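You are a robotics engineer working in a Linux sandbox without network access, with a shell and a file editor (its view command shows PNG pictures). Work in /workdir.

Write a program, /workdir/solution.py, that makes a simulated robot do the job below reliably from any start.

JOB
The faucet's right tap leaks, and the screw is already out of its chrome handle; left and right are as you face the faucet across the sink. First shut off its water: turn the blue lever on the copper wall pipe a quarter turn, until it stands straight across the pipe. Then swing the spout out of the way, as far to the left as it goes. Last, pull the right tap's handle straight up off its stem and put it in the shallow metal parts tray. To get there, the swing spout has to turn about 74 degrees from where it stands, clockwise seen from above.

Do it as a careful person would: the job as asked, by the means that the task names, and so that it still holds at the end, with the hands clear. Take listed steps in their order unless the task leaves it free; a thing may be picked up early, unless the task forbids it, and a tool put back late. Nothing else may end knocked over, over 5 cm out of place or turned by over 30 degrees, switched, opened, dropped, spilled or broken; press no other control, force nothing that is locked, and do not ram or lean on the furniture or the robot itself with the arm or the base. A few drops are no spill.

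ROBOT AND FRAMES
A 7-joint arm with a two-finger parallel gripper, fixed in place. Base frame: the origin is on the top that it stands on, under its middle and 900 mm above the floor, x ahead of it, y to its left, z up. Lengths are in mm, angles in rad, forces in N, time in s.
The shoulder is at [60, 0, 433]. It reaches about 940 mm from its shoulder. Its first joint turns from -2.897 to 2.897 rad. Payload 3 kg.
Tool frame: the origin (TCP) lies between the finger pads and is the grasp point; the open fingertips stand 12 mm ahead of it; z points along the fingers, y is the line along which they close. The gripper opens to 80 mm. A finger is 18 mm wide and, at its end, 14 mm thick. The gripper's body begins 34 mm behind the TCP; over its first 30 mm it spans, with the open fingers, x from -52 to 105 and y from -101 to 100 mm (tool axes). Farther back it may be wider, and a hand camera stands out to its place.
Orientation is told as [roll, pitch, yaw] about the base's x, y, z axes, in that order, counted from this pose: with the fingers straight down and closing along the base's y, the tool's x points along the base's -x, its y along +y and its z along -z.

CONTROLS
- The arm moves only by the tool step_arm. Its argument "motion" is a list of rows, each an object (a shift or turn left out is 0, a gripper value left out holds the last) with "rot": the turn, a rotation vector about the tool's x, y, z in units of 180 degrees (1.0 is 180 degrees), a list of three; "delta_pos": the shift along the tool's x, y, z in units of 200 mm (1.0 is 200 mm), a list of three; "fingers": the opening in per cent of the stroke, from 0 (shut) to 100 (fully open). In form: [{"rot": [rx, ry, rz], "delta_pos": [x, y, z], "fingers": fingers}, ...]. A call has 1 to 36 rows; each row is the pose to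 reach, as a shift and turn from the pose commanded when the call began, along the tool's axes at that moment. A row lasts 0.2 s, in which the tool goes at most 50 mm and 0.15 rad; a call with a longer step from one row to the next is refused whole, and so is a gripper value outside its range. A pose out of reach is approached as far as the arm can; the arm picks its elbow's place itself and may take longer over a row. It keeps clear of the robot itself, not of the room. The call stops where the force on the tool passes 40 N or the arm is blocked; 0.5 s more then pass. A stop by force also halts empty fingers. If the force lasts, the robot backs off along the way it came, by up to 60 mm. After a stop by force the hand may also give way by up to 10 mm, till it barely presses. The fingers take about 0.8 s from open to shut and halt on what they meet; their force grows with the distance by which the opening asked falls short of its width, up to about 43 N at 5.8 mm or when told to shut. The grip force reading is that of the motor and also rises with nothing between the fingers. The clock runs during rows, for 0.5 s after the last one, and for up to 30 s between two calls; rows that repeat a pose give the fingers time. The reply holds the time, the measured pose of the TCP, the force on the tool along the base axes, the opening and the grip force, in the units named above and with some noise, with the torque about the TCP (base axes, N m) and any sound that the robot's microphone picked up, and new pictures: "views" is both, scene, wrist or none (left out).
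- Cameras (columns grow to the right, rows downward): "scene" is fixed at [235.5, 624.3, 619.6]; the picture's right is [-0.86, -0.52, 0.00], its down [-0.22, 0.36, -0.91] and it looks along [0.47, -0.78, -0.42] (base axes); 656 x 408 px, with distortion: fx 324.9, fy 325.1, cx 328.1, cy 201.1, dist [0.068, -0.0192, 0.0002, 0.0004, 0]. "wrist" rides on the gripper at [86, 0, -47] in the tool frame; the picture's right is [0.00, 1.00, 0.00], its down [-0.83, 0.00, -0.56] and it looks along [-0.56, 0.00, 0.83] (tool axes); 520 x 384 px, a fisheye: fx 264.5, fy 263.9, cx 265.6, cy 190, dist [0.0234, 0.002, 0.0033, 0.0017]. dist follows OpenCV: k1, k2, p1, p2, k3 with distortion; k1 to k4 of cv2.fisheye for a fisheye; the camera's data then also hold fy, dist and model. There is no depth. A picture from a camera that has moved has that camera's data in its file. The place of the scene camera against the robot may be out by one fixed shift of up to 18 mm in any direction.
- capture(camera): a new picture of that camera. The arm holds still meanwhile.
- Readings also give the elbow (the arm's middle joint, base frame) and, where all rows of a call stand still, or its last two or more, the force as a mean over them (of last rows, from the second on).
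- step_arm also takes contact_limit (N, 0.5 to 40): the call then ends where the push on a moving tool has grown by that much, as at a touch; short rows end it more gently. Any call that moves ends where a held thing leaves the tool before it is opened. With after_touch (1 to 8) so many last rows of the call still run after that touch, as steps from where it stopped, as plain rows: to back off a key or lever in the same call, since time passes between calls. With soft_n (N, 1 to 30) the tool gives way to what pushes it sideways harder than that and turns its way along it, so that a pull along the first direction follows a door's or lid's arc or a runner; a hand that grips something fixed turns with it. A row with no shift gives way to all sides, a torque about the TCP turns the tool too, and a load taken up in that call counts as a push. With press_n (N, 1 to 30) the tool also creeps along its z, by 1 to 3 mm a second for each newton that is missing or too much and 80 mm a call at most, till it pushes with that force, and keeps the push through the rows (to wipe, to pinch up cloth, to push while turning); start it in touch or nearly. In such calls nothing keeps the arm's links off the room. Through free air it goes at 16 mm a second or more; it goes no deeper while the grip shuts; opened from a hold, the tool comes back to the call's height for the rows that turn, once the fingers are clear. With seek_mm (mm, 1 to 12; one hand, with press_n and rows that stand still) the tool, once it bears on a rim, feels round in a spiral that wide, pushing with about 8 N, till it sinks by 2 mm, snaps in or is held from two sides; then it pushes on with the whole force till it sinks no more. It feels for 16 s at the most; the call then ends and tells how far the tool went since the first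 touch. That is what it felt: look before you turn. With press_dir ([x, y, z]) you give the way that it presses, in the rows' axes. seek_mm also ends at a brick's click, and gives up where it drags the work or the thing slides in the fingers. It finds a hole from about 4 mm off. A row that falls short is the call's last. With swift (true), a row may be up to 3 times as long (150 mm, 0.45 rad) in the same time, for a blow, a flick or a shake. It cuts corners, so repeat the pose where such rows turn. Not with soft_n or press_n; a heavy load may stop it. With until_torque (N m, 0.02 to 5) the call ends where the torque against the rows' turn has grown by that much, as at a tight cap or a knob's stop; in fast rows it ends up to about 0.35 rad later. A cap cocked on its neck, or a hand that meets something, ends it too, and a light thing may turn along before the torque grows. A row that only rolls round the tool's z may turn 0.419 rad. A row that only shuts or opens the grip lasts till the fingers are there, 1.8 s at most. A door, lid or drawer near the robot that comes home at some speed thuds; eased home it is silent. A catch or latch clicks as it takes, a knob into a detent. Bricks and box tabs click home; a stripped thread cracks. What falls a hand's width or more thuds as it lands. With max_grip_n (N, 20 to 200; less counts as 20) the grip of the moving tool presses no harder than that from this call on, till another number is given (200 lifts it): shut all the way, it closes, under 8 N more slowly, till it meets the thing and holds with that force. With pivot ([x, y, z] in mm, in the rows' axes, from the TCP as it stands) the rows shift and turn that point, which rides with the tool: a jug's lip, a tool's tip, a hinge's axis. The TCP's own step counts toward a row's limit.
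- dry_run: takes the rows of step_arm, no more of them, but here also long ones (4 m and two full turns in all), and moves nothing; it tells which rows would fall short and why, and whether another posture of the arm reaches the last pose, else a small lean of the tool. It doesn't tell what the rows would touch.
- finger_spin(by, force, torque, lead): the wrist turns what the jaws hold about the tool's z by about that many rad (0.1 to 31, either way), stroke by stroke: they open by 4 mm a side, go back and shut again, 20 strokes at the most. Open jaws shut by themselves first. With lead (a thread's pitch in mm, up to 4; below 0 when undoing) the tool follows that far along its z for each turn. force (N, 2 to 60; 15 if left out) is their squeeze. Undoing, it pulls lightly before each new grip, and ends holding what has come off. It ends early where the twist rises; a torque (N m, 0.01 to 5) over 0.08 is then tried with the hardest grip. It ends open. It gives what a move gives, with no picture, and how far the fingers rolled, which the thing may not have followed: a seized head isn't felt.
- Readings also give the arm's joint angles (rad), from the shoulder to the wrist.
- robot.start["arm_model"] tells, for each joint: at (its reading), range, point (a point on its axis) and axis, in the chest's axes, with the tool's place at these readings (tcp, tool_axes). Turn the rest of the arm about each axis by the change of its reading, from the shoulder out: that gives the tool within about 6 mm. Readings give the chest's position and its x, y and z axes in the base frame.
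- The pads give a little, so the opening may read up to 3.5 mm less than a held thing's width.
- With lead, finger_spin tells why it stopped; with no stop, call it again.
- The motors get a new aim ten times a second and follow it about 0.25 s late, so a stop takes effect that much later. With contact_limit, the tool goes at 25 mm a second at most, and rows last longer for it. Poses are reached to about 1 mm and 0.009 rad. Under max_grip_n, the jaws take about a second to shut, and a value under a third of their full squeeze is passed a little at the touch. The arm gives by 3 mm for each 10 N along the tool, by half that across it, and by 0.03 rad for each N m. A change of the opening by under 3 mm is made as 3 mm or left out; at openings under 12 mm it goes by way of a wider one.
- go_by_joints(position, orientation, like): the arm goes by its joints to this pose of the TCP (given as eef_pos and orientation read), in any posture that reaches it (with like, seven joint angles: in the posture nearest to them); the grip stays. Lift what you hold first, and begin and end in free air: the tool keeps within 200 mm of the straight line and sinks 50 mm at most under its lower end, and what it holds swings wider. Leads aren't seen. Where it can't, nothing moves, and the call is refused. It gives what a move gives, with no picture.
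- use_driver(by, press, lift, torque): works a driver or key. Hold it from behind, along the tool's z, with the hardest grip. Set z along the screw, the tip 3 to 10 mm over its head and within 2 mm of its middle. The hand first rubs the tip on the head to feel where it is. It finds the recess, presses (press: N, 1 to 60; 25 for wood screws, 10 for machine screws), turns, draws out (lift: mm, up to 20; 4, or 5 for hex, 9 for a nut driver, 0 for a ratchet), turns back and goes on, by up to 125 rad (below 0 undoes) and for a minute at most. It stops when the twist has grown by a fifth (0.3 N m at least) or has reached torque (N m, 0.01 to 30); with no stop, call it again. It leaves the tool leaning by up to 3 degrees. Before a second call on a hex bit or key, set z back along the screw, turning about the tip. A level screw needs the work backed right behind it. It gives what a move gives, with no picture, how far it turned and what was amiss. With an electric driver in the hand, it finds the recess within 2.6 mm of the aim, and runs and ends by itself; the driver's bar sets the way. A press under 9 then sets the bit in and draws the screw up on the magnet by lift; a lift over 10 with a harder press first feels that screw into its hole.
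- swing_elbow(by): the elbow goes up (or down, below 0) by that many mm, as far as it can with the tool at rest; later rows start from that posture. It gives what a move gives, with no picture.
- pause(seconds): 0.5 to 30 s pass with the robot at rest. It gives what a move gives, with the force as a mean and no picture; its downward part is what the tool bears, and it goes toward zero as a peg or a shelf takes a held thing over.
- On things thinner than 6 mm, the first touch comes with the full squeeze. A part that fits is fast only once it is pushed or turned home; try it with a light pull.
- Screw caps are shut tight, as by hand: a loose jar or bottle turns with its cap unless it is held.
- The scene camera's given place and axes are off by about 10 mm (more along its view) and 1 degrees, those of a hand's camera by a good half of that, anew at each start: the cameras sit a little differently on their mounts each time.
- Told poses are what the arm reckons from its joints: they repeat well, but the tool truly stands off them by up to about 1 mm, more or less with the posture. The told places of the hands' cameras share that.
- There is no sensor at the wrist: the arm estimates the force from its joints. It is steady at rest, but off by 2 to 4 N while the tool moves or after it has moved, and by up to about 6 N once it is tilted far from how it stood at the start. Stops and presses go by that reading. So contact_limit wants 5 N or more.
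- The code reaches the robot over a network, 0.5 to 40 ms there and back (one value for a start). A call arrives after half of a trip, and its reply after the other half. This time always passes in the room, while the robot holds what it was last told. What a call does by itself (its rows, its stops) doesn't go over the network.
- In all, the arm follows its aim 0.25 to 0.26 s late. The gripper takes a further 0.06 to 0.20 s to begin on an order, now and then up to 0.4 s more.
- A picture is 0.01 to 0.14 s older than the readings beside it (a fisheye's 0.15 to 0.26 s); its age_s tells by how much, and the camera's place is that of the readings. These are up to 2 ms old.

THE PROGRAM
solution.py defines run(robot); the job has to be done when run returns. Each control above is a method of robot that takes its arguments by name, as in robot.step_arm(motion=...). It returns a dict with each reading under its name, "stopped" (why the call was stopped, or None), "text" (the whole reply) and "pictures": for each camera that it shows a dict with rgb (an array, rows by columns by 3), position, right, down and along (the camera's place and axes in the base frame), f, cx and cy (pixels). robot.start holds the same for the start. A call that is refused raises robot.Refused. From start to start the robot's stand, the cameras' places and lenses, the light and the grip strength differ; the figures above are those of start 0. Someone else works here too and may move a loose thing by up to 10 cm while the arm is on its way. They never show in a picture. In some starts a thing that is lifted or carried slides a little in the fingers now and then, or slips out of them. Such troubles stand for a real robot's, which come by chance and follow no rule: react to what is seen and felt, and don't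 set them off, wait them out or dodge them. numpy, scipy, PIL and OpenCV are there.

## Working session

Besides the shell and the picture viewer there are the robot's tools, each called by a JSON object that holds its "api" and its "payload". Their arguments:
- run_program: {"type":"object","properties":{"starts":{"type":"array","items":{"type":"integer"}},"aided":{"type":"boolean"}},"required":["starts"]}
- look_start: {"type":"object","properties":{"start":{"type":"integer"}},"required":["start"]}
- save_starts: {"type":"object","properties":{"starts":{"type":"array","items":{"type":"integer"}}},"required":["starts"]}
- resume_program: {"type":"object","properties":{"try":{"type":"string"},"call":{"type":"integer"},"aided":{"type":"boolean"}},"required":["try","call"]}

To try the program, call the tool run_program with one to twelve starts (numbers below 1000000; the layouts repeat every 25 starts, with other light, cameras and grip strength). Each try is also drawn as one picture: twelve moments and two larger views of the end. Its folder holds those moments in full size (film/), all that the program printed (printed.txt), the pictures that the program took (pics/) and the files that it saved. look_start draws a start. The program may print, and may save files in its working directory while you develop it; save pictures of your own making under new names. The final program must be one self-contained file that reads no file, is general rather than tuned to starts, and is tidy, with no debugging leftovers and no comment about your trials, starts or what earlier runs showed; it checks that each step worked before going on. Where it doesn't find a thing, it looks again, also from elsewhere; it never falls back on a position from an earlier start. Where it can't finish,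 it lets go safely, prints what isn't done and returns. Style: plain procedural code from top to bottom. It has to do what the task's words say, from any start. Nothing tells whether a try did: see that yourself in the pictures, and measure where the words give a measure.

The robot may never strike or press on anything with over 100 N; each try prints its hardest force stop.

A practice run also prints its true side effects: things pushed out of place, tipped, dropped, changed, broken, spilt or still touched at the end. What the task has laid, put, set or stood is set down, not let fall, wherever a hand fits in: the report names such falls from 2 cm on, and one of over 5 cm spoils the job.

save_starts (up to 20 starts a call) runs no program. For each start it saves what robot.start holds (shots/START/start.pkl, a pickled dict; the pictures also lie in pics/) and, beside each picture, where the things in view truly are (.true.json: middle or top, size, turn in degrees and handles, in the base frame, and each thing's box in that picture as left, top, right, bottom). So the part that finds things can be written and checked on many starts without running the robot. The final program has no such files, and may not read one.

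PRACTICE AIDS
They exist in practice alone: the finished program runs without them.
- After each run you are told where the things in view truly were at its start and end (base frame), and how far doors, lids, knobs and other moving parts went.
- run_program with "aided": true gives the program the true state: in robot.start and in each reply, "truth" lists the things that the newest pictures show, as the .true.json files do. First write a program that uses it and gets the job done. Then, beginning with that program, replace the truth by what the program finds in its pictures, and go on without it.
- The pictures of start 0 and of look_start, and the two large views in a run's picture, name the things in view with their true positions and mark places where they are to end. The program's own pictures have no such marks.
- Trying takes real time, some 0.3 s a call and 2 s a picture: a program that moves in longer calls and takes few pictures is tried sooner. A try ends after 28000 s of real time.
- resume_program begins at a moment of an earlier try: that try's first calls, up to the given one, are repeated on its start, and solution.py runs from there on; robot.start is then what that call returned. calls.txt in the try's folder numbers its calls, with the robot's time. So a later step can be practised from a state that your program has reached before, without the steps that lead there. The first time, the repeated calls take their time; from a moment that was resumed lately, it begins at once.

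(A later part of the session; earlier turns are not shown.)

{"api": "run_program", "payload": {"starts": [109,110]}}

```text
start 109: the program ran to its end; ended at 153 s after 107 calls; force stops 0; side effects: none; picture: runs/019_start109/film.png
truly, at the start (base frame, mm): cold shut-off valve middle [286.0, -597.0, 285.0], turned to 90.0 degrees (shut 0.0, open 90.0); swing spout middle [613.0, -145.0, 121.0], turned to 17.0 degrees (shut -60.0, open 60.0); hot shut-off valve middle [395.0, -488.0, 230.0], turned to -0.0 degrees (shut 0.0, open 90.0)
truly, at the end (base frame, mm): cold shut-off valve middle [247.0, -636.0, 230.0], turned to -0.0 degrees (shut 0.0, open 90.0); swing spout middle [689.0, -112.0, 121.0], turned to -60.0 degrees (shut -60.0, open 60.0); cold tap middle [636.0, -213.0, 55.0], turned to 0.0 degrees (shut 0.0, open 180.0); cold tap handle middle [257.0, -395.0, 28.0], turned -138.0 degrees; parts tray middle [244.0, -421.0, 7.0], turned -135.0 degrees; new washer middle [279.0, -428.0, 6.0], turned -135.0 degrees; small o-ring middle [253.0, -450.0, 5.0], turned -135.0 degrees; worn washer middle [226.0, -474.0, 6.0], turned -135.0 degrees; hot shut-off valve middle [395.0, -488.0, 230.0], turned to -0.0 degrees (shut 0.0, open 90.0); flat screwdriver middle [170.0, -205.0, 13.0], turned 159.0 degrees; combination wrench middle [92.0, -332.0, 5.0], turned 167.0 degrees; thread tape spool middle [159.0, -534.0, 8.0], turned -135.0 degrees; cold index cap middle [233.0, -587.0, 2.0], turned -135.0 degrees; adjustable spanner middle [14.0, -396.0, 8.0], turned 159.0 degrees; cold handle screw middle [191.0, -629.0, 6.0], turned -135.0 degrees; lid middle [117.0, -612.0, 24.0], turned -135.0 degrees
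truly, parts that move: cold shut-off valve turns from 0 (shut) to 90 (open) degrees: 90 at the start, -0 to 90 on the way, -0 at the end; swing spout turns from -60 (shut) to 60 (open) degrees: 17 at the start, -60 to 17 on the way, -60 at the end; hot shut-off valve turns from 0 (shut) to 90 (open) degrees: -0 at the start, -0 to -0 on the way, -0 at the end; spout outlet turns from 0 (shut) to 0 (open) degrees: 0 at the start, 0 to 0 on the way, 0 at the end; aerators drawer slides from 0 (shut) to 115 (open) mm: 0 at the start, 0 to 0 on the way, 0 at the end; nuts drawer slides from 0 (shut) to 115 (open) mm: 0 at the start, 0 to 0 on the way, 0 at the end; caps drawer slides from 0 (shut) to 115 (open) mm: 0 at the start, 0 to 0 on the way, 0 at the end; cold tap turns from 0 (shut) to 180 (open) degrees: 0 at the start, 0 to 0 on the way, 0 at the end
Done: shut the valve
Done: swing the spout to the left
Done: put the handle in the tray

start 110: the program ran to its end; ended at 161 s after 111 calls; force stops 0; side effects: none; picture: runs/019_start110/film.png
truly, at the start (base frame, mm): cold shut-off valve middle [562.0, 392.0, 285.0], turned to 90.0 degrees (shut 0.0, open 90.0); swing spout middle [110.0, 719.0, 121.0], turned to 17.0 degrees (shut -60.0, open 60.0); hot shut-off valve middle [452.0, 502.0, 230.0], turned to -0.0 degrees (shut 0.0, open 90.0)
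truly, at the end (base frame, mm): cold shut-off valve middle [600.0, 354.0, 230.0], turned to -0.0 degrees (shut 0.0, open 90.0); swing spout middle [77.0, 795.0, 121.0], turned to -60.0 degrees (shut -60.0, open 60.0); cold tap middle [177.0, 742.0, 55.0], turned to 0.0 degrees (shut 0.0, open 180.0); cold tap handle middle [371.0, 352.0, 28.0], turned -45.0 degrees; parts tray middle [385.0, 350.0, 7.0], turned -45.0 degrees; new washer middle [392.0, 386.0, 6.0], turned -45.0 degrees; new washer middle [368.0, 403.0, 6.0], turned -45.0 degrees; small o-ring middle [415.0, 359.0, 5.0], turned -45.0 degrees; worn washer middle [438.0, 333.0, 6.0], turned -45.0 degrees; hot shut-off valve middle [452.0, 502.0, 230.0], turned to -0.0 degrees (shut 0.0, open 90.0); thread tape spool middle [498.0, 265.0, 8.0], turned -45.0 degrees; flat screwdriver middle [169.0, 276.0, 13.0], turned -111.0 degrees; combination wrench middle [297.0, 198.0, 5.0], turned -103.0 degrees; cold index cap middle [551.0, 340.0, 2.0], turned -45.0 degrees; adjustable spanner middle [361.0, 120.0, 8.0], turned -111.0 degrees; lid middle [576.0, 223.0, 24.0], turned -45.0 degrees
truly, parts that move: cold shut-off valve turns from 0 (shut) to 90 (open) degrees: 90 at the start, -0 to 90 on the way, -0 at the end; swing spout turns from -60 (shut) to 60 (open) degrees: 17 at the start, -60 to 17 on the way, -60 at the end; hot shut-off valve turns from 0 (shut) to 90 (open) degrees: -0 at the start, -0 to -0 on the way, -0 at the end; spout outlet turns from 0 (shut) to 0 (open) degrees: 0 at the start, 0 to 0 on the way, 0 at the end; aerators drawer slides from 0 (shut) to 115 (open) mm: 0 at the start, 0 to 0 on the way, 0 at the end; nuts drawer slides from 0 (shut) to 115 (open) mm: 0 at the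 start, 0 to 0 on the way, 0 at the end; caps drawer slides from 0 (shut) to 115 (open) mm: 0 at the start, 0 to 0 on the way, 0 at the end; cold tap turns from 0 (shut) to 180 (open) degrees: 0 at the start, 0 to 0 on the way, 0 at the end
Done: shut the valve
Done: swing the spout to the left
Done: put the handle in the tray
```

View /workdir/runs/019_start109/film.png

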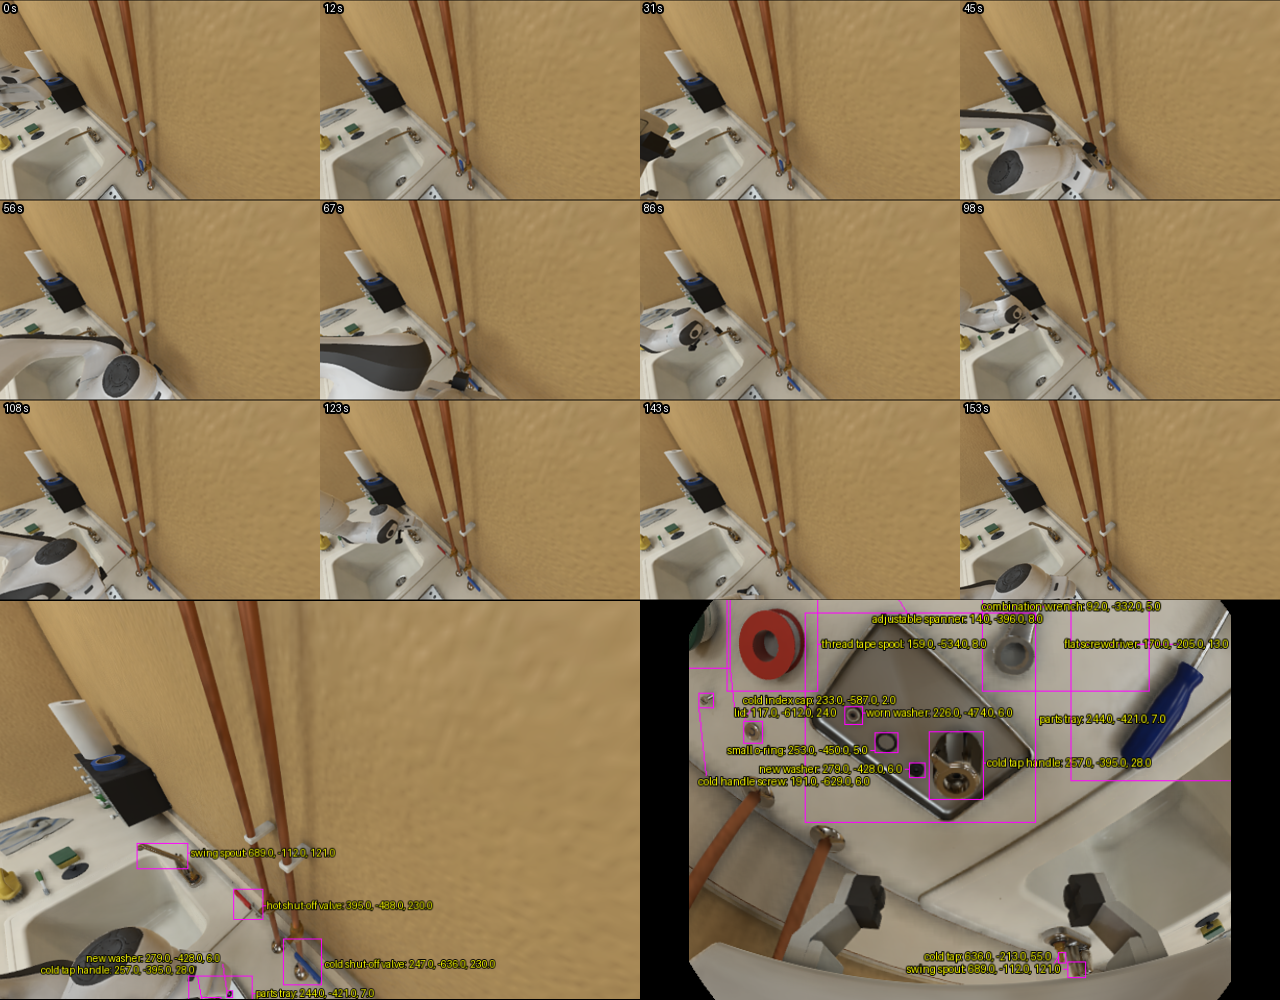

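```bash
cd /workdir && cut -c1-220 runs/019_start109/detail.txt
```

```text
FIT sleeve 7 [ 287.3 -601.7  286.8] [0.] 0.65 abs [ 287.3 -601.7  286.8] cpu 0.5
FIT faucet 7 [ 671.  -175.9    0. ] [15.5] 0.51 abs [ 671.  -175.9    0. ] cpu 3.7
FIT tray 7 [ 243.5 -420.6    0. ] [45.2] 0.89 abs [ 243.5 -420.6    0. ] cpu 0.6
ROOM {'wall': array([[-0.7, -0.7,  0. ],
       [-0.7,  0.7,  0. ],
       [ 0. ,  0. ,  1. ]]), 'heading': np.float64(-45.00000000000001), 'pivot': array([ 287.3, -601.7,  223.8]), 'foot': array([ 671. , -175.9,    0. ]), 'spout': np.float64(15.52), 'tray': array([ 243.5, -420.6,    0. 
move 1 {} to [ 24.9 839.3 520. ] at [ 25.2 839.2 520. ] t 26.3 F [1.0, -0.3, 1.8] 80.1 0.2 True  q 
move 10 {} to [527.4  25.2 368.8] at [527.7  24.3 369.9] t 34.1 F [0.5, 2.0, 1.3] 80.1 0.1 True  q 
look 0 measure_lever 
move 8 {} to [657.4  25.2 368.8] at [657.5  25.7 367.9] t 36.7 F [0.0, 2.2, 1.5] 80.1 0.0 True  q 
look 1 measure_lever 
FIT sleeve 2 [569.4 -25.4 293. ] [0.4] 0.61 abs [ 286.3 -596.4  293. ] cpu 0.2
move 6 {} to [533.8  50.5 372.2] at [533.4  50.1 372.5] t 39.5 F [1.0, 1.8, 1.0] 80.1 0.1 True  q 
grip 0 0.0 30.5 [0.1, 1.0, 2.3]
move 1 {'contact_limit': 8} to [533.8 -19.5 322.2] at [533.4 -19.3 321.8] t 44.7 F [0.0, 1.8, 2.5] 0.0 30.8 True  q 
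move 18 {} to [639.2 -23.2 255.8] at [638.  -23.4 261.4] t 48.9 F [0.1, 8.1, 12.9] 0.0 30.3 True  q 
move 1 {} to [639.4 -23.2 254.6] at [638.  -23.3 261.1] t 49.6 F [0.2, 9.3, 13.9] 0.0 30.9 True  q 
move 1 {} to [639.5 -23.2 253.5] at [638.3 -23.4 259.8] t 50.3 F [1.0, 8.7, 13.8] 0.0 30.3 True  q 
move 1 {} to [639.7 -23.2 252.3] at [638.5 -23.2 258.6] t 51.0 F [1.2, 9.8, 13.5] 0.0 30.4 True  q 
move 1 {} to [639.8 -23.2 251.1] at [638.6 -23.4 257.5] t 51.7 F [1.4, 9.8, 14.5] 0.0 30.6 True  q 
move 1 {} to [640.  -23.2 249.9] at [638.7 -23.1 256.5] t 52.4 F [1.7, 9.5, 15.0] 0.0 30.3 True  q 
move 1 {} to [640.1 -23.2 248.7] at [639.1 -23.2 255.7] t 53.1 F [1.9, 9.0, 14.5] 0.0 30.4 True  q 
move 1 {} to [640.2 -23.2 247.5] at [639.4 -23.3 254.1] t 53.9 F [-0.1, 6.7, 14.0] 0.0 30.6 True  q 
move 1 {} to [640.3 -23.2 246.3] at [639.5 -23.4 253.7] t 54.6 F [0.2, 6.5, 14.9] 0.0 31.0 True  q 
move 1 {} to [640.3 -23.2 245.2] at [639.5 -23.1 252.2] t 55.3 F [2.0, 5.7, 14.7] 0.0 30.6 True  q 
move 1 {} to [640.4 -23.2 244. ] at [639.5 -23.1 252. ] t 56.0 F [0.0, 8.0, 17.4] 0.0 30.7 True  q 
move 1 {} to [640.4 -23.2 242.8] at [639.5 -23.1 252. ] t 56.7 F [-0.1, 9.1, 19.2] 0.0 30.8 True  q 
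move 1 {} to [640.4 -23.2 241.6] at [639.5 -23.1 252. ] t 57.4 F [-0.2, 9.9, 21.2] 0.0 30.9 True  q 
move 1 {} to [640.4 -23.2 240.4] at [639.5 -23.1 252.1] t 58.1 F [-0.5, 10.5, 22.9] 0.0 30.5 True  q 
move 1 {} to [636.9 -23.2 265.5] at [636.3 -22.7 264.1] t 59.0 F [1.4, 0.2, 0.5] 0.0 30.4 True  q 
move 1 {} to [636.3  47.3 314.1] at [636.8  47.7 313.5] t 60.8 F [0.2, 0.6, 1.5] 0.0 30.3 True  q 
grip 80 80.1 0.1 [0.1, 1.1, 2.6]
move 6 {} to [524.   29.6 375. ] at [523.8  30.4 374.8] t 64.1 F [0.5, 2.1, 0.6] 80.1 0.1 True  q 
look 2 measure_lever 
move 8 {} to [654.   29.6 375. ] at [654.4  29.6 374.7] t 67.2 F [-1.2, 1.3, 1.6] 80.1 0.0 True  q 
look 3 measure_lever 
FIT sleeve 2 [641.9 -38.8 218.7] [90.] 0.59 abs [ 244.6 -657.2  218.7] cpu 0.2
move 11 {} to [527.6 222.3 520. ] at [527.5 223.  519.9] t 70.1 F [1.1, -0.3, 0.4] 80.1 0.0 True  q 
move 14 {} to [-40.  70. 250.] at [-40.4  69.6 249.8] t 76.7 F [-0.4, -2.2, 0.7] 80.1 0.1 True  q 
look 4 measure_faucet 
move 7 {} to [110.  70. 250.] at [110.3  70.4 251.2] t 78.6 F [-0.3, 0.0, 1.9] 80.1 0.0 True  q 
look 5 measure_faucet 
FIT faucet 2 [-0.2 -2.3  0. ] [16.] 0.60 abs [ 672.8 -177.4    0. ] cpu 0.2
move 7 {} to [ 73.4  95.9 228. ] at [ 72.7  96.  227.9] t 80.8 F [-0.2, 1.5, 0.5] 80.1 0.0 True  q 
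grip 0 0.0 28.4 [-0.2, 1.8, 0.4]
move 1 {'contact_limit': 8} to [ 73.4  95.9 143. ] at [ 73.1  95.4 143. ] t 86.3 F [-0.3, 1.3, 1.2] 0.0 28.9 True  q 
move 18 {} to [-67.4  75.8 143. ] at [-65.6  76.5 142.9] t 90.4 F [-6.4, -1.6, 2.8] 0.0 28.5 True  q 
move 1 {} to [-68.3  74.6 143. ] at [-66.4  75.3 143. ] t 91.1 F [-5.8, -2.0, 3.4] 0.0 28.4 True  q 
move 1 {} to [-69.3  73.5 143. ] at [-67.3  74.5 142.9] t 91.8 F [-5.8, -1.7, 2.7] 0.0 28.7 True  q 
move 1 {} to [-70.1  72.3 143. ] at [-68.3  73.4 142.7] t 92.5 F [-6.2, -2.0, 2.9] 0.0 29.1 True  q 
move 1 {} to [-71.   71.1 143. ] at [-69.3  72.4 142.9] t 93.2 F [-6.3, -2.3, 3.2] 0.0 28.9 True  q 
move 1 {} to [-71.9  69.9 143. ] at [-70.2  70.7 142.9] t 94.0 F [-6.1, -1.8, 3.9] 0.0 28.5 True  q 
move 1 {} to [-72.7  68.7 143. ] at [-70.8  69.7 142.8] t 94.7 F [-5.8, -2.2, 3.9] 0.0 28.1 True  q 
move 1 {} to [-73.6  67.5 143. ] at [-71.7  68.8 142.9] t 95.4 F [-6.2, -1.8, 4.2] 0.0 28.7 True  q 
move 1 {} to [-74.4  66.3 143. ] at [-72.1  68.  143. ] t 96.1 F [-10.1, -1.4, 7.6] 0.0 28.4 True  q 
move 1 {} to [-75.1  65.  143. ] at [-72.4  67.5 143.2] t 96.8 F [-13.1, -1.1, 8.5] 0.0 28.8 True  q 
move 1 {} to [-75.9  63.8 143. ] at [-72.7  66.8 143. ] t 97.5 F [-16.0, -1.1, 10.0] 0.0 28.1 True  q 
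move 1 {} to [-63.8  79.9 143. ] at [-63.4  79.9 142.5] t 98.4 F [0.5, 0.4, 0.8] 0.0 28.6 True  q 
move 1 {} to [-63.4  79.9 227.5] at [-63.7  79.9 226.4] t 100.1 F [0.4, -0.7, 1.9] 0.0 28.6 True  q 
grip 80 80.1 0.0 [0.6, 0.0, 1.8]
move 2 {} to [-40.  70. 250.] at [-39.9  70.  249.5] t 102.7 F [0.6, 1.2, 0.9] 80.1 0.0 True  q 
look 6 measure_faucet 
move 7 {} to [110.  70. 250.] at [110.6  70.8 250.3] t 104.7 F [0.7, 0.6, 1.1] 80.1 0.1 True  q 
look 7 measure_faucet 
FIT faucet 2 [2.5 0.7 0. ] [-60.2] 0.62 abs [ 670.5 -178.6    0. ] cpu 0.2
move 15 {} to [473.  130.8 240. ] at [472.9 132.1 239.3] t 108.5 F [-0.1, 0.0, -0.1] 80.1 0.1 True  q 
look 8 move_handle 
move 9 {} to [261.9  95.4 240. ] at [261.5  94.4 239.6] t 110.8 F [0.0, 1.5, 1.8] 80.1 0.0 True  q 
look 9 move_handle 
move 9 {} to [ 50.8  60.  240. ] at [ 51.   59.9 239.6] t 113.2 F [0.2, -0.1, 1.1] 80.1 0.2 True  q 
look 10 move_handle 
FIT tray 3 [472.2 130.8   0. ] [44.5] 0.87 abs [ 244.1 -420.     0. ] cpu 0.5
move 11 {} to [ 50.8  26.7 177.5] at [ 50.   25.9 177.9] t 116.5 F [0.1, 1.0, 1.6] 80.1 0.0 True  q 
look 11 measure_handle 
move 11 {} to [ 50.8  -0.  177.5] at [ 50.7  -0.  177.8] t 119.3 F [-0.2, 1.1, 1.3] 80.1 0.0 True  q 
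look 12 measure_handle 
move 7 {} to [ 50.8  15.  177.5] at [ 51.6  14.9 177.8] t 121.3 F [-0.5, 1.0, 1.7] 80.1 0.0 True  q 
look 13 measure_handle 
FIT handle 3 [49.2 -0.3 52.5] [0. 0.] 0.49 abs [ 635.9 -213.6   52.5] cpu 0.3
reach True 45.0 -19.999999999999996
move 3 {} to [ 62.5  13.  164.2] at [ 62.   13.7 164. ] t 122.7 F [0.5, -0.4, 1.5] 80.1 0.1 True  q 
move 3 {} to [ 62.5  13.  104.2] at [ 62.8  12.1 104.4] t 123.9 F [-1.8, -1.3, 1.7] 80.1 0.0 True  q 
look 14 take_handle 
grip 64 64.0 0.0 [-1.7, -0.3, 1.9]
move 2 {'contact_limit': 8} to [49.  -0.5 52.5] at [48.8  0.5 51.5] t 128.0 F [-0.3, -1.3, 1.4] 64.0 0.0 True  q 
grip 0 37.0 41.9 [-0.9, 0.3, 4.7]
move 28 {} to [442.1 140.6  61.5] at [441.4 142.4  61.5] t 135.3 F [1.1, -0.1, 0.6] 36.5 42.2 True  q 
move 1 {} to [442.1 140.6  61.5] at [441.4 142.5  61.2] t 136.0 F [1.3, 0.1, 0.5] 36.5 41.6 True  q 
look 15 put_in_tray 
FIT tray 1 [470.8 129.5   0. ] [45.2] 0.95 abs [ 246. -420.    0.] cpu 0.2
move 1 {} to [440.9 139.6  61.5] at [440.9 139.3  61.9] t 137.1 F [-0.2, 1.0, 0.8] 36.5 41.7 True  q 
grip 0 36.5 41.7 [-0.2, 1.2, 1.1]
move 1 {'contact_limit': 6} to [440.9 139.5  14. ] at [441.  139.7  28.7] t 142.1 F [-0.3, 0.2, 1.1] 36.5 42.0 False stopped in row 19: the force on the tool changed by as much as was asked; the co q [-1.737, 0.86, 0.297
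move 1 {'contact_limit': 6} to [441.  139.7  14. ] at [440.8 139.6  28.6] t 143.2 F [0.0, 0.7, 1.7] 36.5 41.8 False stopped in row 3: the force on the tool changed by as much as was asked; the com q [-1.747, 0.862, 0.305
grip 48 48.6 0.0 [0.1, 0.3, 1.0]
move 4 {} to [440.8 139.6 128.5] at [441.  140.5 129.1] t 145.4 F [-0.3, 0.5, 2.5] 48.6 0.1 True  q 
grip 80 79.6 0.1 [-0.3, 1.2, 3.0]
move 6 {} to [441.  167.2 149. ] at [441.4 166.6 148.5] t 148.3 F [0.3, -0.4, 1.4] 79.6 0.1 True  q 
look 16 measure_handle 
move 11 {} to [441.  140.5 149. ] at [440.6 140.8 148.3] t 151.0 F [-0.8, 0.2, -0.8] 79.6 0.2 True  q 
look 17 measure_handle 
move 7 {} to [441.  155.5 149. ] at [441.1 154.8 149.7] t 153.0 F [-1.2, 0.8, 1.5] 79.6 0.0 True  q 
look 18 measure_handle 
FIT handle 3 [440.7 139.2  28. ] [-4. -2.] 0.61 abs [ 260.4 -391.9   28. ] cpu 0.5
FIT tray 3 [472.4 129.3   0. ] [45.2] 0.85 abs [ 245.1 -421.2    0. ] cpu 0.5
```

{"api": "run_program", "payload": {"starts": [111,112,113,114,115,116,117,118]}}

```text
start 111: the program ran to its end; ended at 157 s after 109 calls; force stops 0; side effects: none; picture: runs/020_start111/film.png
truly, at the start (base frame, mm): cold shut-off valve middle [703.0, 251.0, 285.0], turned to 90.0 degrees (shut 0.0, open 90.0); swing spout middle [251.0, 578.0, 121.0], turned to 17.0 degrees (shut -60.0, open 60.0); spout outlet middle [212.0, 504.0, 137.0], turned to 0.0 degrees (shut 0.0, open 0.0); hot shut-off valve middle [594.0, 360.0, 230.0], turned to -0.0 degrees (shut 0.0, open 90.0)
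truly, at the end (base frame, mm): cold shut-off valve middle [742.0, 212.0, 230.0], turned to -0.0 degrees (shut 0.0, open 90.0); swing spout middle [218.0, 654.0, 121.0], turned to -60.0 degrees (shut -60.0, open 60.0); cold tap middle [319.0, 601.0, 55.0], turned to 0.0 degrees (shut 0.0, open 180.0); cold tap handle middle [502.0, 220.0, 28.0], turned -45.0 degrees; parts tray middle [527.0, 209.0, 7.0], turned -45.0 degrees; new washer middle [534.0, 244.0, 6.0], turned -45.0 degrees; small o-ring middle [556.0, 217.0, 5.0], turned -45.0 degrees; worn washer middle [580.0, 191.0, 6.0], turned -45.0 degrees; hot shut-off valve middle [594.0, 360.0, 230.0], turned to -0.0 degrees (shut 0.0, open 90.0); flat screwdriver middle [311.0, 134.0, 13.0], turned -111.0 degrees; combination wrench middle [438.0, 57.0, 5.0], turned -103.0 degrees; thread tape spool middle [640.0, 124.0, 8.0], turned -45.0 degrees; cold index cap middle [693.0, 198.0, 2.0], turned -45.0 degrees; adjustable spanner middle [502.0, -21.0, 8.0], turned -111.0 degrees; cold handle screw middle [735.0, 156.0, 6.0], turned -45.0 degrees; lid middle [718.0, 82.0, 24.0], turned -45.0 degrees
truly, parts that move: cold shut-off valve turns from 0 (shut) to 90 (open) degrees: 90 at the start, 0 to 90 on the way, -0 at the end; swing spout turns from -60 (shut) to 60 (open) degrees: 17 at the start, -60 to 17 on the way, -60 at the end; spout outlet turns from 0 (shut) to 0 (open) degrees: 0 at the start, 0 to 0 on the way, 0 at the end; hot shut-off valve turns from 0 (shut) to 90 (open) degrees: -0 at the start, -0 to -0 on the way, -0 at the end; aerators drawer slides from 0 (shut) to 115 (open) mm: 0 at the start, 0 to 0 on the way, 0 at the end; nuts drawer slides from 0 (shut) to 115 (open) mm: 0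 at the start, 0 to 0 on the way, 0 at the end; caps drawer slides from 0 (shut) to 115 (open) mm: 0 at the start, 0 to 0 on the way, 0 at the end; cold tap turns from 0 (shut) to 180 (open) degrees: 0 at the start, 0 to 0 on the way, 0 at the end
Done: shut the valve
Done: swing the spout to the left
Done: put the handle in the tray

start 112: the program ran to its end; ended at 159 s after 110 calls; force stops 0; side effects: none; picture: runs/020_start112/film.png
truly, at the start (base frame, mm): cold shut-off valve middle [674.0, -120.0, 285.0], turned to 90.0 degrees (shut 0.0, open 90.0); swing spout middle [586.0, 430.0, 121.0], turned to 17.0 degrees (shut -60.0, open 60.0); hot shut-off valve middle [674.0, 35.0, 230.0], turned to -0.0 degrees (shut 0.0, open 90.0)
truly, at the end (base frame, mm): cold shut-off valve middle [674.0, -175.0, 230.0], turned to -0.0 degrees (shut 0.0, open 90.0); swing spout middle [617.0, 508.0, 121.0], turned to -60.0 degrees (shut -60.0, open 60.0); cold tap middle [650.0, 399.0, 55.0], turned to 0.0 degrees (shut 0.0, open 180.0); cold tap handle middle [509.0, -2.0, 28.0], turned -90.0 degrees; parts tray middle [520.0, -25.0, 7.0], turned -90.0 degrees; new washer middle [550.0, -5.0, 6.0], turned -90.0 degrees; small o-ring middle [547.0, -40.0, 5.0], turned -90.0 degrees; worn washer middle [545.0, -75.0, 6.0], turned -90.0 degrees; hot shut-off valve middle [674.0, 35.0, 230.0], turned to -0.0 degrees (shut 0.0, open 90.0); flat screwdriver middle [315.0, 75.0, 13.0], turned -156.0 degrees; combination wrench middle [350.0, -70.0, 5.0], turned -148.0 degrees; thread tape spool middle [540.0, -165.0, 8.0], turned -90.0 degrees; cold index cap middle [630.0, -150.0, 2.0], turned -90.0 degrees; adjustable spanner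 middle [340.0, -170.0, 8.0], turned -156.0 degrees; cold handle screw middle [630.0, -210.0, 6.0], turned -90.0 degrees; lid middle [565.0, -250.0, 24.0], turned -90.0 degrees
truly, parts that move: cold shut-off valve turns from 0 (shut) to 90 (open) degrees: 90 at the start, -0 to 90 on the way, -0 at the end; swing spout turns from -60 (shut) to 60 (open) degrees: 17 at the start, -60 to 17 on the way, -60 at the end; hot shut-off valve turns from 0 (shut) to 90 (open) degrees: -0 at the start, -0 to -0 on the way, -0 at the end; spout outlet turns from 0 (shut) to 0 (open) degrees: 0 at the start, 0 to 0 on the way, 0 at the end; aerators drawer slides from 0 (shut) to 115 (open) mm: 0 at the start, 0 to 0 on the way, 0 at the end; nuts drawer slides from 0 (shut) to 115 (open) mm: 0 at the start, 0 to 0 on the way, 0 at the end; caps drawer slides from 0 (shut) to 115 (open) mm: 0 at the start, 0 to 0 on the way, 0 at the end; cold tap turns from 0 (shut) to 180 (open) degrees: 0 at the start, 0 to 0 on the way, 0 at the end
Done: shut the valve
Done: swing the spout to the left
Done: put the handle in the tray

start 113: the program ran to its end; ended at 164 s after 114 calls; force stops 0; side effects: none; picture: runs/020_start113/film.png
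truly, at the start (base frame, mm): cold shut-off valve middle [703.0, 251.0, 285.0], turned to 90.0 degrees (shut 0.0, open 90.0); swing spout middle [252.0, 578.0, 121.0], turned to 17.0 degrees (shut -60.0, open 60.0); spout outlet middle [212.0, 504.0, 137.0], turned to 0.0 degrees (shut 0.0, open 0.0)
truly, at the end (base frame, mm): cold shut-off valve middle [742.0, 212.0, 230.0], turned to -0.0 degrees (shut 0.0, open 90.0); swing spout middle [218.0, 654.0, 121.0], turned to -60.0 degrees (shut -60.0, open 60.0); cold tap middle [319.0, 600.0, 55.0], turned to 0.0 degrees (shut 0.0, open 180.0); cold tap handle middle [504.0, 214.0, 28.0], turned -45.0 degrees; parts tray middle [527.0, 209.0, 7.0], turned -45.0 degrees; new washer middle [534.0, 244.0, 6.0], turned -45.0 degrees; small o-ring middle [557.0, 217.0, 5.0], turned -45.0 degrees; worn washer middle [580.0, 191.0, 6.0], turned -45.0 degrees; hot shut-off valve middle [594.0, 360.0, 230.0], turned to -0.0 degrees (shut 0.0, open 90.0); flat screwdriver middle [311.0, 134.0, 13.0], turned -111.0 degrees; combination wrench middle [438.0, 57.0, 5.0], turned -103.0 degrees; thread tape spool middle [640.0, 124.0, 8.0], turned -45.0 degrees; cold index cap middle [693.0, 198.0, 2.0], turned -45.0 degrees; adjustable spanner middle [502.0, -21.0, 8.0], turned -111.0 degrees; lid middle [718.0, 81.0, 24.0], turned -45.0 degrees; cold handle screw middle [735.0, 156.0, 6.0], turned -45.0 degrees
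truly, parts that move: cold shut-off valve turns from 0 (shut) to 90 (open) degrees: 90 at the start, -0 to 90 on the way, -0 at the end; swing spout turns from -60 (shut) to 60 (open) degrees: 17 at the start, -60 to 17 on the way, -60 at the end; spout outlet turns from 0 (shut) to 0 (open) degrees: 0 at the start, 0 to 0 on the way, 0 at the end; hot shut-off valve turns from 0 (shut) to 90 (open) degrees: -0 at the start, -0 to -0 on the way, -0 at the end; aerators drawer slides from 0 (shut) to 115 (open) mm: 0 at the start, 0 to 0 on the way, 0 at the end; nuts drawer slides from 0 (shut) to 115 (open) mm: 0 at the start, 0 to 0 on the way, 0 at the end; caps drawer slides from 0 (shut) to 115 (open) mm: 0 at the start, 0 to 0 on the way, 0 at the end; cold tap turns from 0 (shut) to 180 (open) degrees: 0 at the start, 0 to 0 on the way, 0 at the end
Done: shut the valve
Done: swing the spout to the left
Done: put the handle in the tray

start 114: the program ran to its end; ended at 0 s after 1 calls; force stops 0; side effects: none; picture: runs/020_start114/film.png
truly, at the start (base frame, mm): cold shut-off valve middle [562.0, 392.0, 285.0], turned to 90.0 degrees (shut 0.0, open 90.0); swing spout middle [110.0, 719.0, 121.0], turned to 17.0 degrees (shut -60.0, open 60.0)
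truly, at the end (base frame, mm): cold shut-off valve middle [562.0, 392.0, 285.0], turned to 90.0 degrees (shut 0.0, open 90.0); swing spout middle [110.0, 719.0, 121.0], turned to 17.0 degrees (shut -60.0, open 60.0)
truly, parts that move: cold shut-off valve turns from 0 (shut) to 90 (open) degrees: 90 at the start, 90 to 90 on the way, 90 at the end; swing spout turns from -60 (shut) to 60 (open) degrees: 17 at the start, 17 to 17 on the way, 17 at the end
Not done: shut the valve, swing the spout to the left, put the handle in the tray (it found no way there; nothing moved)

start 115: the program ran to its end; ended at 163 s after 110 calls; force stops 0; side effects: none; picture: runs/020_start115/film.png
truly, at the start (base frame, mm): cold shut-off valve middle [703.0, 251.0, 285.0], turned to 90.0 degrees (shut 0.0, open 90.0); swing spout middle [251.0, 578.0, 121.0], turned to 17.0 degrees (shut -60.0, open 60.0); hot shut-off valve middle [594.0, 360.0, 230.0], turned to -0.0 degrees (shut 0.0, open 90.0); parts tray middle [527.0, 209.0, 7.0], turned -45.0 degrees
truly, at the end (base frame, mm): cold shut-off valve middle [742.0, 212.0, 230.0], turned to -0.0 degrees (shut 0.0, open 90.0); swing spout middle [218.0, 654.0, 121.0], turned to -60.0 degrees (shut -60.0, open 60.0); cold tap middle [319.0, 601.0, 55.0], turned to 0.0 degrees (shut 0.0, open 180.0); cold tap handle middle [515.0, 209.0, 28.0], turned -45.0 degrees; parts tray middle [527.0, 209.0, 7.0], turned -45.0 degrees; new washer middle [534.0, 244.0, 6.0], turned -45.0 degrees; small o-ring middle [556.0, 217.0, 5.0], turned -45.0 degrees; new washer middle [509.0, 262.0, 6.0], turned -45.0 degrees; worn washer middle [580.0, 191.0, 6.0], turned -45.0 degrees; hot shut-off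 valve middle [594.0, 360.0, 230.0], turned to -0.0 degrees (shut 0.0, open 90.0); thread tape spool middle [640.0, 124.0, 8.0], turned -45.0 degrees; combination wrench middle [438.0, 57.0, 5.0], turned -103.0 degrees; flat screwdriver middle [311.0, 134.0, 13.0], turned -111.0 degrees; cold index cap middle [693.0, 198.0, 2.0], turned -45.0 degrees; adjustable spanner middle [502.0, -21.0, 8.0], turned -111.0 degrees; lid middle [718.0, 82.0, 24.0], turned -45.0 degrees
truly, parts that move: cold shut-off valve turns from 0 (shut) to 90 (open) degrees: 90 at the start, -0 to 90 on the way, -0 at the end; swing spout turns from -60 (shut) to 60 (open) degrees: 17 at the start, -60 to 17 on the way, -60 at the end; hot shut-off valve turns from 0 (shut) to 90 (open) degrees: -0 at the start, -0 to -0 on the way, -0 at the end; spout outlet turns from 0 (shut) to 0 (open) degrees: 0 at the start, 0 to 0 on the way, 0 at the end; aerators drawer slides from 0 (shut) to 115 (open) mm: 0 at the start, 0 to 0 on the way, 0 at the end; nuts drawer slides from 0 (shut) to 115 (open) mm: 0 at the start, 0 to 0 on the way, 0 at the end; caps drawer slides from 0 (shut) to 115 (open) mm: 0 at the start, 0 to 0 on the way, 0 at the end; cold tap turns from 0 (shut) to 180 (open) degrees: 0 at the start, 0 to 0 on the way, 0 at the end
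Done: shut the valve
Done: swing the spout to the left
Done: put the handle in the tray

start 116: the program ran to its end; ended at 165 s after 117 calls; force stops 0; side effects: none; picture: runs/020_start116/film.png
truly, at the start (base frame, mm): cold shut-off valve middle [562.0, 392.0, 285.0], turned to 90.0 degrees (shut 0.0, open 90.0); swing spout middle [110.0, 719.0, 121.0], turned to 17.0 degrees (shut -60.0, open 60.0); hot shut-off valve middle [452.0, 502.0, 230.0], turned to -0.0 degrees (shut 0.0, open 90.0)
truly, at the end (base frame, mm): cold shut-off valve middle [600.0, 354.0, 230.0], turned to -0.0 degrees (shut 0.0, open 90.0); swing spout middle [77.0, 795.0, 121.0], turned to -60.0 degrees (shut -60.0, open 60.0); cold tap middle [177.0, 742.0, 55.0], turned to 0.0 degrees (shut 0.0, open 180.0); cold tap handle middle [358.0, 362.0, 28.0], turned -45.0 degrees; parts tray middle [385.0, 350.0, 7.0], turned -45.0 degrees; new washer middle [392.0, 386.0, 6.0], turned -45.0 degrees; small o-ring middle [415.0, 359.0, 5.0], turned -45.0 degrees; worn washer middle [438.0, 333.0, 6.0], turned -45.0 degrees; hot shut-off valve middle [452.0, 502.0, 230.0], turned to -0.0 degrees (shut 0.0, open 90.0); flat screwdriver middle [169.0, 276.0, 13.0], turned -111.0 degrees; combination wrench middle [297.0, 198.0, 5.0], turned -103.0 degrees; thread tape spool middle [498.0, 265.0, 8.0], turned -45.0 degrees; cold index cap middle [551.0, 340.0, 2.0], turned -45.0 degrees; adjustable spanner middle [361.0, 120.0, 8.0], turned -111.0 degrees; cold handle screw middle [594.0, 297.0, 6.0], turned -45.0 degrees; lid middle [576.0, 223.0, 24.0], turned -45.0 degrees
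truly, parts that move: cold shut-off valve turns from 0 (shut) to 90 (open) degrees: 90 at the start, 0 to 90 on the way, -0 at the end; swing spout turns from -60 (shut) to 60 (open) degrees: 17 at the start, -60 to 17 on the way, -60 at the end; hot shut-off valve turns from 0 (shut) to 90 (open) degrees: -0 at the start, -0 to -0 on the way, -0 at the end; spout outlet turns from 0 (shut) to 0 (open) degrees: 0 at the start, 0 to 0 on the way, 0 at the end; aerators drawer slides from 0 (shut) to 115 (open) mm: 0 at the start, 0 to 0 on the way, 0 at the end; nuts drawer slides from 0 (shut) to 115 (open) mm: 0 at the start, 0 to 0 on the way, 0 at the end; caps drawer slides from 0 (shut) to 115 (open) mm: 0 at the start, 0 to 0 on the way, 0 at the end; cold tap turns from 0 (shut) to 180 (open) degrees: 0 at the start, 0 to 0 on the way, 0 at the end
Done: shut the valve
Done: swing the spout to the left
Done: put the handle in the tray

start 117: the program ran to its end; ended at 161 s after 139 calls; force stops 2, the hardest at 50 N; side effects: none; picture: runs/020_start117/film.png
truly, at the start (base frame, mm): cold shut-off valve middle [703.0, 251.0, 285.0], turned to 90.0 degrees (shut 0.0, open 90.0); swing spout middle [252.0, 578.0, 121.0], turned to 17.0 degrees (shut -60.0, open 60.0); hot shut-off valve middle [594.0, 360.0, 230.0], turned to -0.0 degrees (shut 0.0, open 90.0)
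truly, at the end (base frame, mm): cold shut-off valve middle [742.0, 212.0, 232.0], turned to 2.1 degrees (shut 0.0, open 90.0); swing spout middle [252.0, 578.0, 121.0], turned to 17.0 degrees (shut -60.0, open 60.0); hot shut-off valve middle [594.0, 360.0, 230.0], turned to -0.0 degrees (shut 0.0, open 90.0); lid middle [718.0, 81.0, 24.0], turned -45.0 degrees; measuring jug middle [849.0, -14.0, 73.0], turned -75.0 degrees; cold handle screw middle [735.0, 156.0, 6.0], turned -45.0 degrees; grease tub middle [718.0, 81.0, 13.0], turned -45.0 degrees; aerator middle [799.0, 120.0, 5.0], turned -45.0 degrees; cold index cap middle [693.0, 198.0, 2.0], turned -45.0 degrees; thread tape spool middle [640.0, 124.0, 8.0], turned -45.0 degrees; worn washer middle [580.0, 191.0, 6.0], turned -45.0 degrees; small o-ring middle [556.0, 217.0, 5.0], turned -45.0 degrees; parts tray middle [527.0, 209.0, 7.0], turned -45.0 degrees; new washer middle [534.0, 244.0, 6.0], turned -45.0 degrees; vinegar bottle middle [997.0, -64.0, 109.0], turned -75.0 degrees; new washer middle [509.0, 262.0, 6.0], turned -45.0 degrees
truly, parts that move: cold shut-off valve turns from 0 (shut) to 90 (open) degrees: 90 at the start, -0 to 90 on the way, 2.1 at the end; swing spout turns from -60 (shut) to 60 (open) degrees: 17 at the start, 17 to 17 on the way, 17 at the end; hot shut-off valve turns from 0 (shut) to 90 (open) degrees: -0 at the start, -0 to -0 on the way, -0 at the end; spout outlet turns from 0 (shut) to 0 (open) degrees: 0 at the start, 0 to 0 on the way, 0 at the end
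Not done: shut the valve, swing the spout to the left, put the handle in the tray (the lever stands at 87 of 90 degrees)

start 118: the program ran to its end; ended at 157 s after 111 calls; force stops 0; side effects: none; picture: runs/020_start118/film.png
truly, at the start (base frame, mm): cold shut-off valve middle [562.0, 392.0, 285.0], turned to 90.0 degrees (shut 0.0, open 90.0); swing spout middle [110.0, 719.0, 121.0], turned to 17.0 degrees (shut -60.0, open 60.0); spout outlet middle [71.0, 645.0, 137.0], turned to 0.0 degrees (shut 0.0, open 0.0)
truly, at the end (base frame, mm): cold shut-off valve middle [600.0, 354.0, 230.0], turned to -0.0 degrees (shut 0.0, open 90.0); swing spout middle [77.0, 795.0, 121.0], turned to -60.0 degrees (shut -60.0, open 60.0); cold tap middle [177.0, 742.0, 55.0], turned to 0.0 degrees (shut 0.0, open 180.0); cold tap handle middle [357.0, 361.0, 28.0], turned -50.0 degrees; parts tray middle [385.0, 350.0, 7.0], turned -45.0 degrees; new washer middle [392.0, 386.0, 6.0], turned -45.0 degrees; small o-ring middle [415.0, 359.0, 5.0], turned -45.0 degrees; worn washer middle [438.0, 333.0, 6.0], turned -45.0 degrees; hot shut-off valve middle [452.0, 502.0, 230.0], turned to -0.0 degrees (shut 0.0, open 90.0); flat screwdriver middle [169.0, 276.0, 13.0], turned -111.0 degrees; combination wrench middle [297.0, 198.0, 5.0], turned -103.0 degrees; thread tape spool middle [498.0, 265.0, 8.0], turned -45.0 degrees; cold index cap middle [551.0, 340.0, 2.0], turned -45.0 degrees; adjustable spanner middle [361.0, 120.0, 8.0], turned -111.0 degrees; cold handle screw middle [594.0, 297.0, 6.0], turned -45.0 degrees; lid middle [576.0, 223.0, 24.0], turned -45.0 degrees
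truly, parts that move: cold shut-off valve turns from 0 (shut) to 90 (open) degrees: 90 at the start, -0 to 90 on the way, -0 at the end; swing spout turns from -60 (shut) to 60 (open) degrees: 17 at the start, -60 to 17 on the way, -60 at the end; spout outlet turns from 0 (shut) to 0 (open) degrees: 0 at the start, 0 to 0 on the way, 0 at the end; hot shut-off valve turns from 0 (shut) to 90 (open) degrees: -0 at the start, -0 to -0 on the way, -0 at the end; aerators drawer slides from 0 (shut) to 115 (open) mm: 0 at the start, 0 to 0 on the way, 0 at the end; nuts drawer slides from 0 (shut) to 115 (open) mm: 0 at the start, 0 to 0 on the way, 0 at the end; caps drawer slides from 0 (shut) to 115 (open) mm: 0 at the start, 0 to 0 on the way, 0 at the end; cold tap turns from 0 (shut) to 180 (open) degrees: 0 at the start, 0 to 0 on the way, 0 at the end
Done: shut the valve
Done: swing the spout to the left
Done: put the handle in the tray
```

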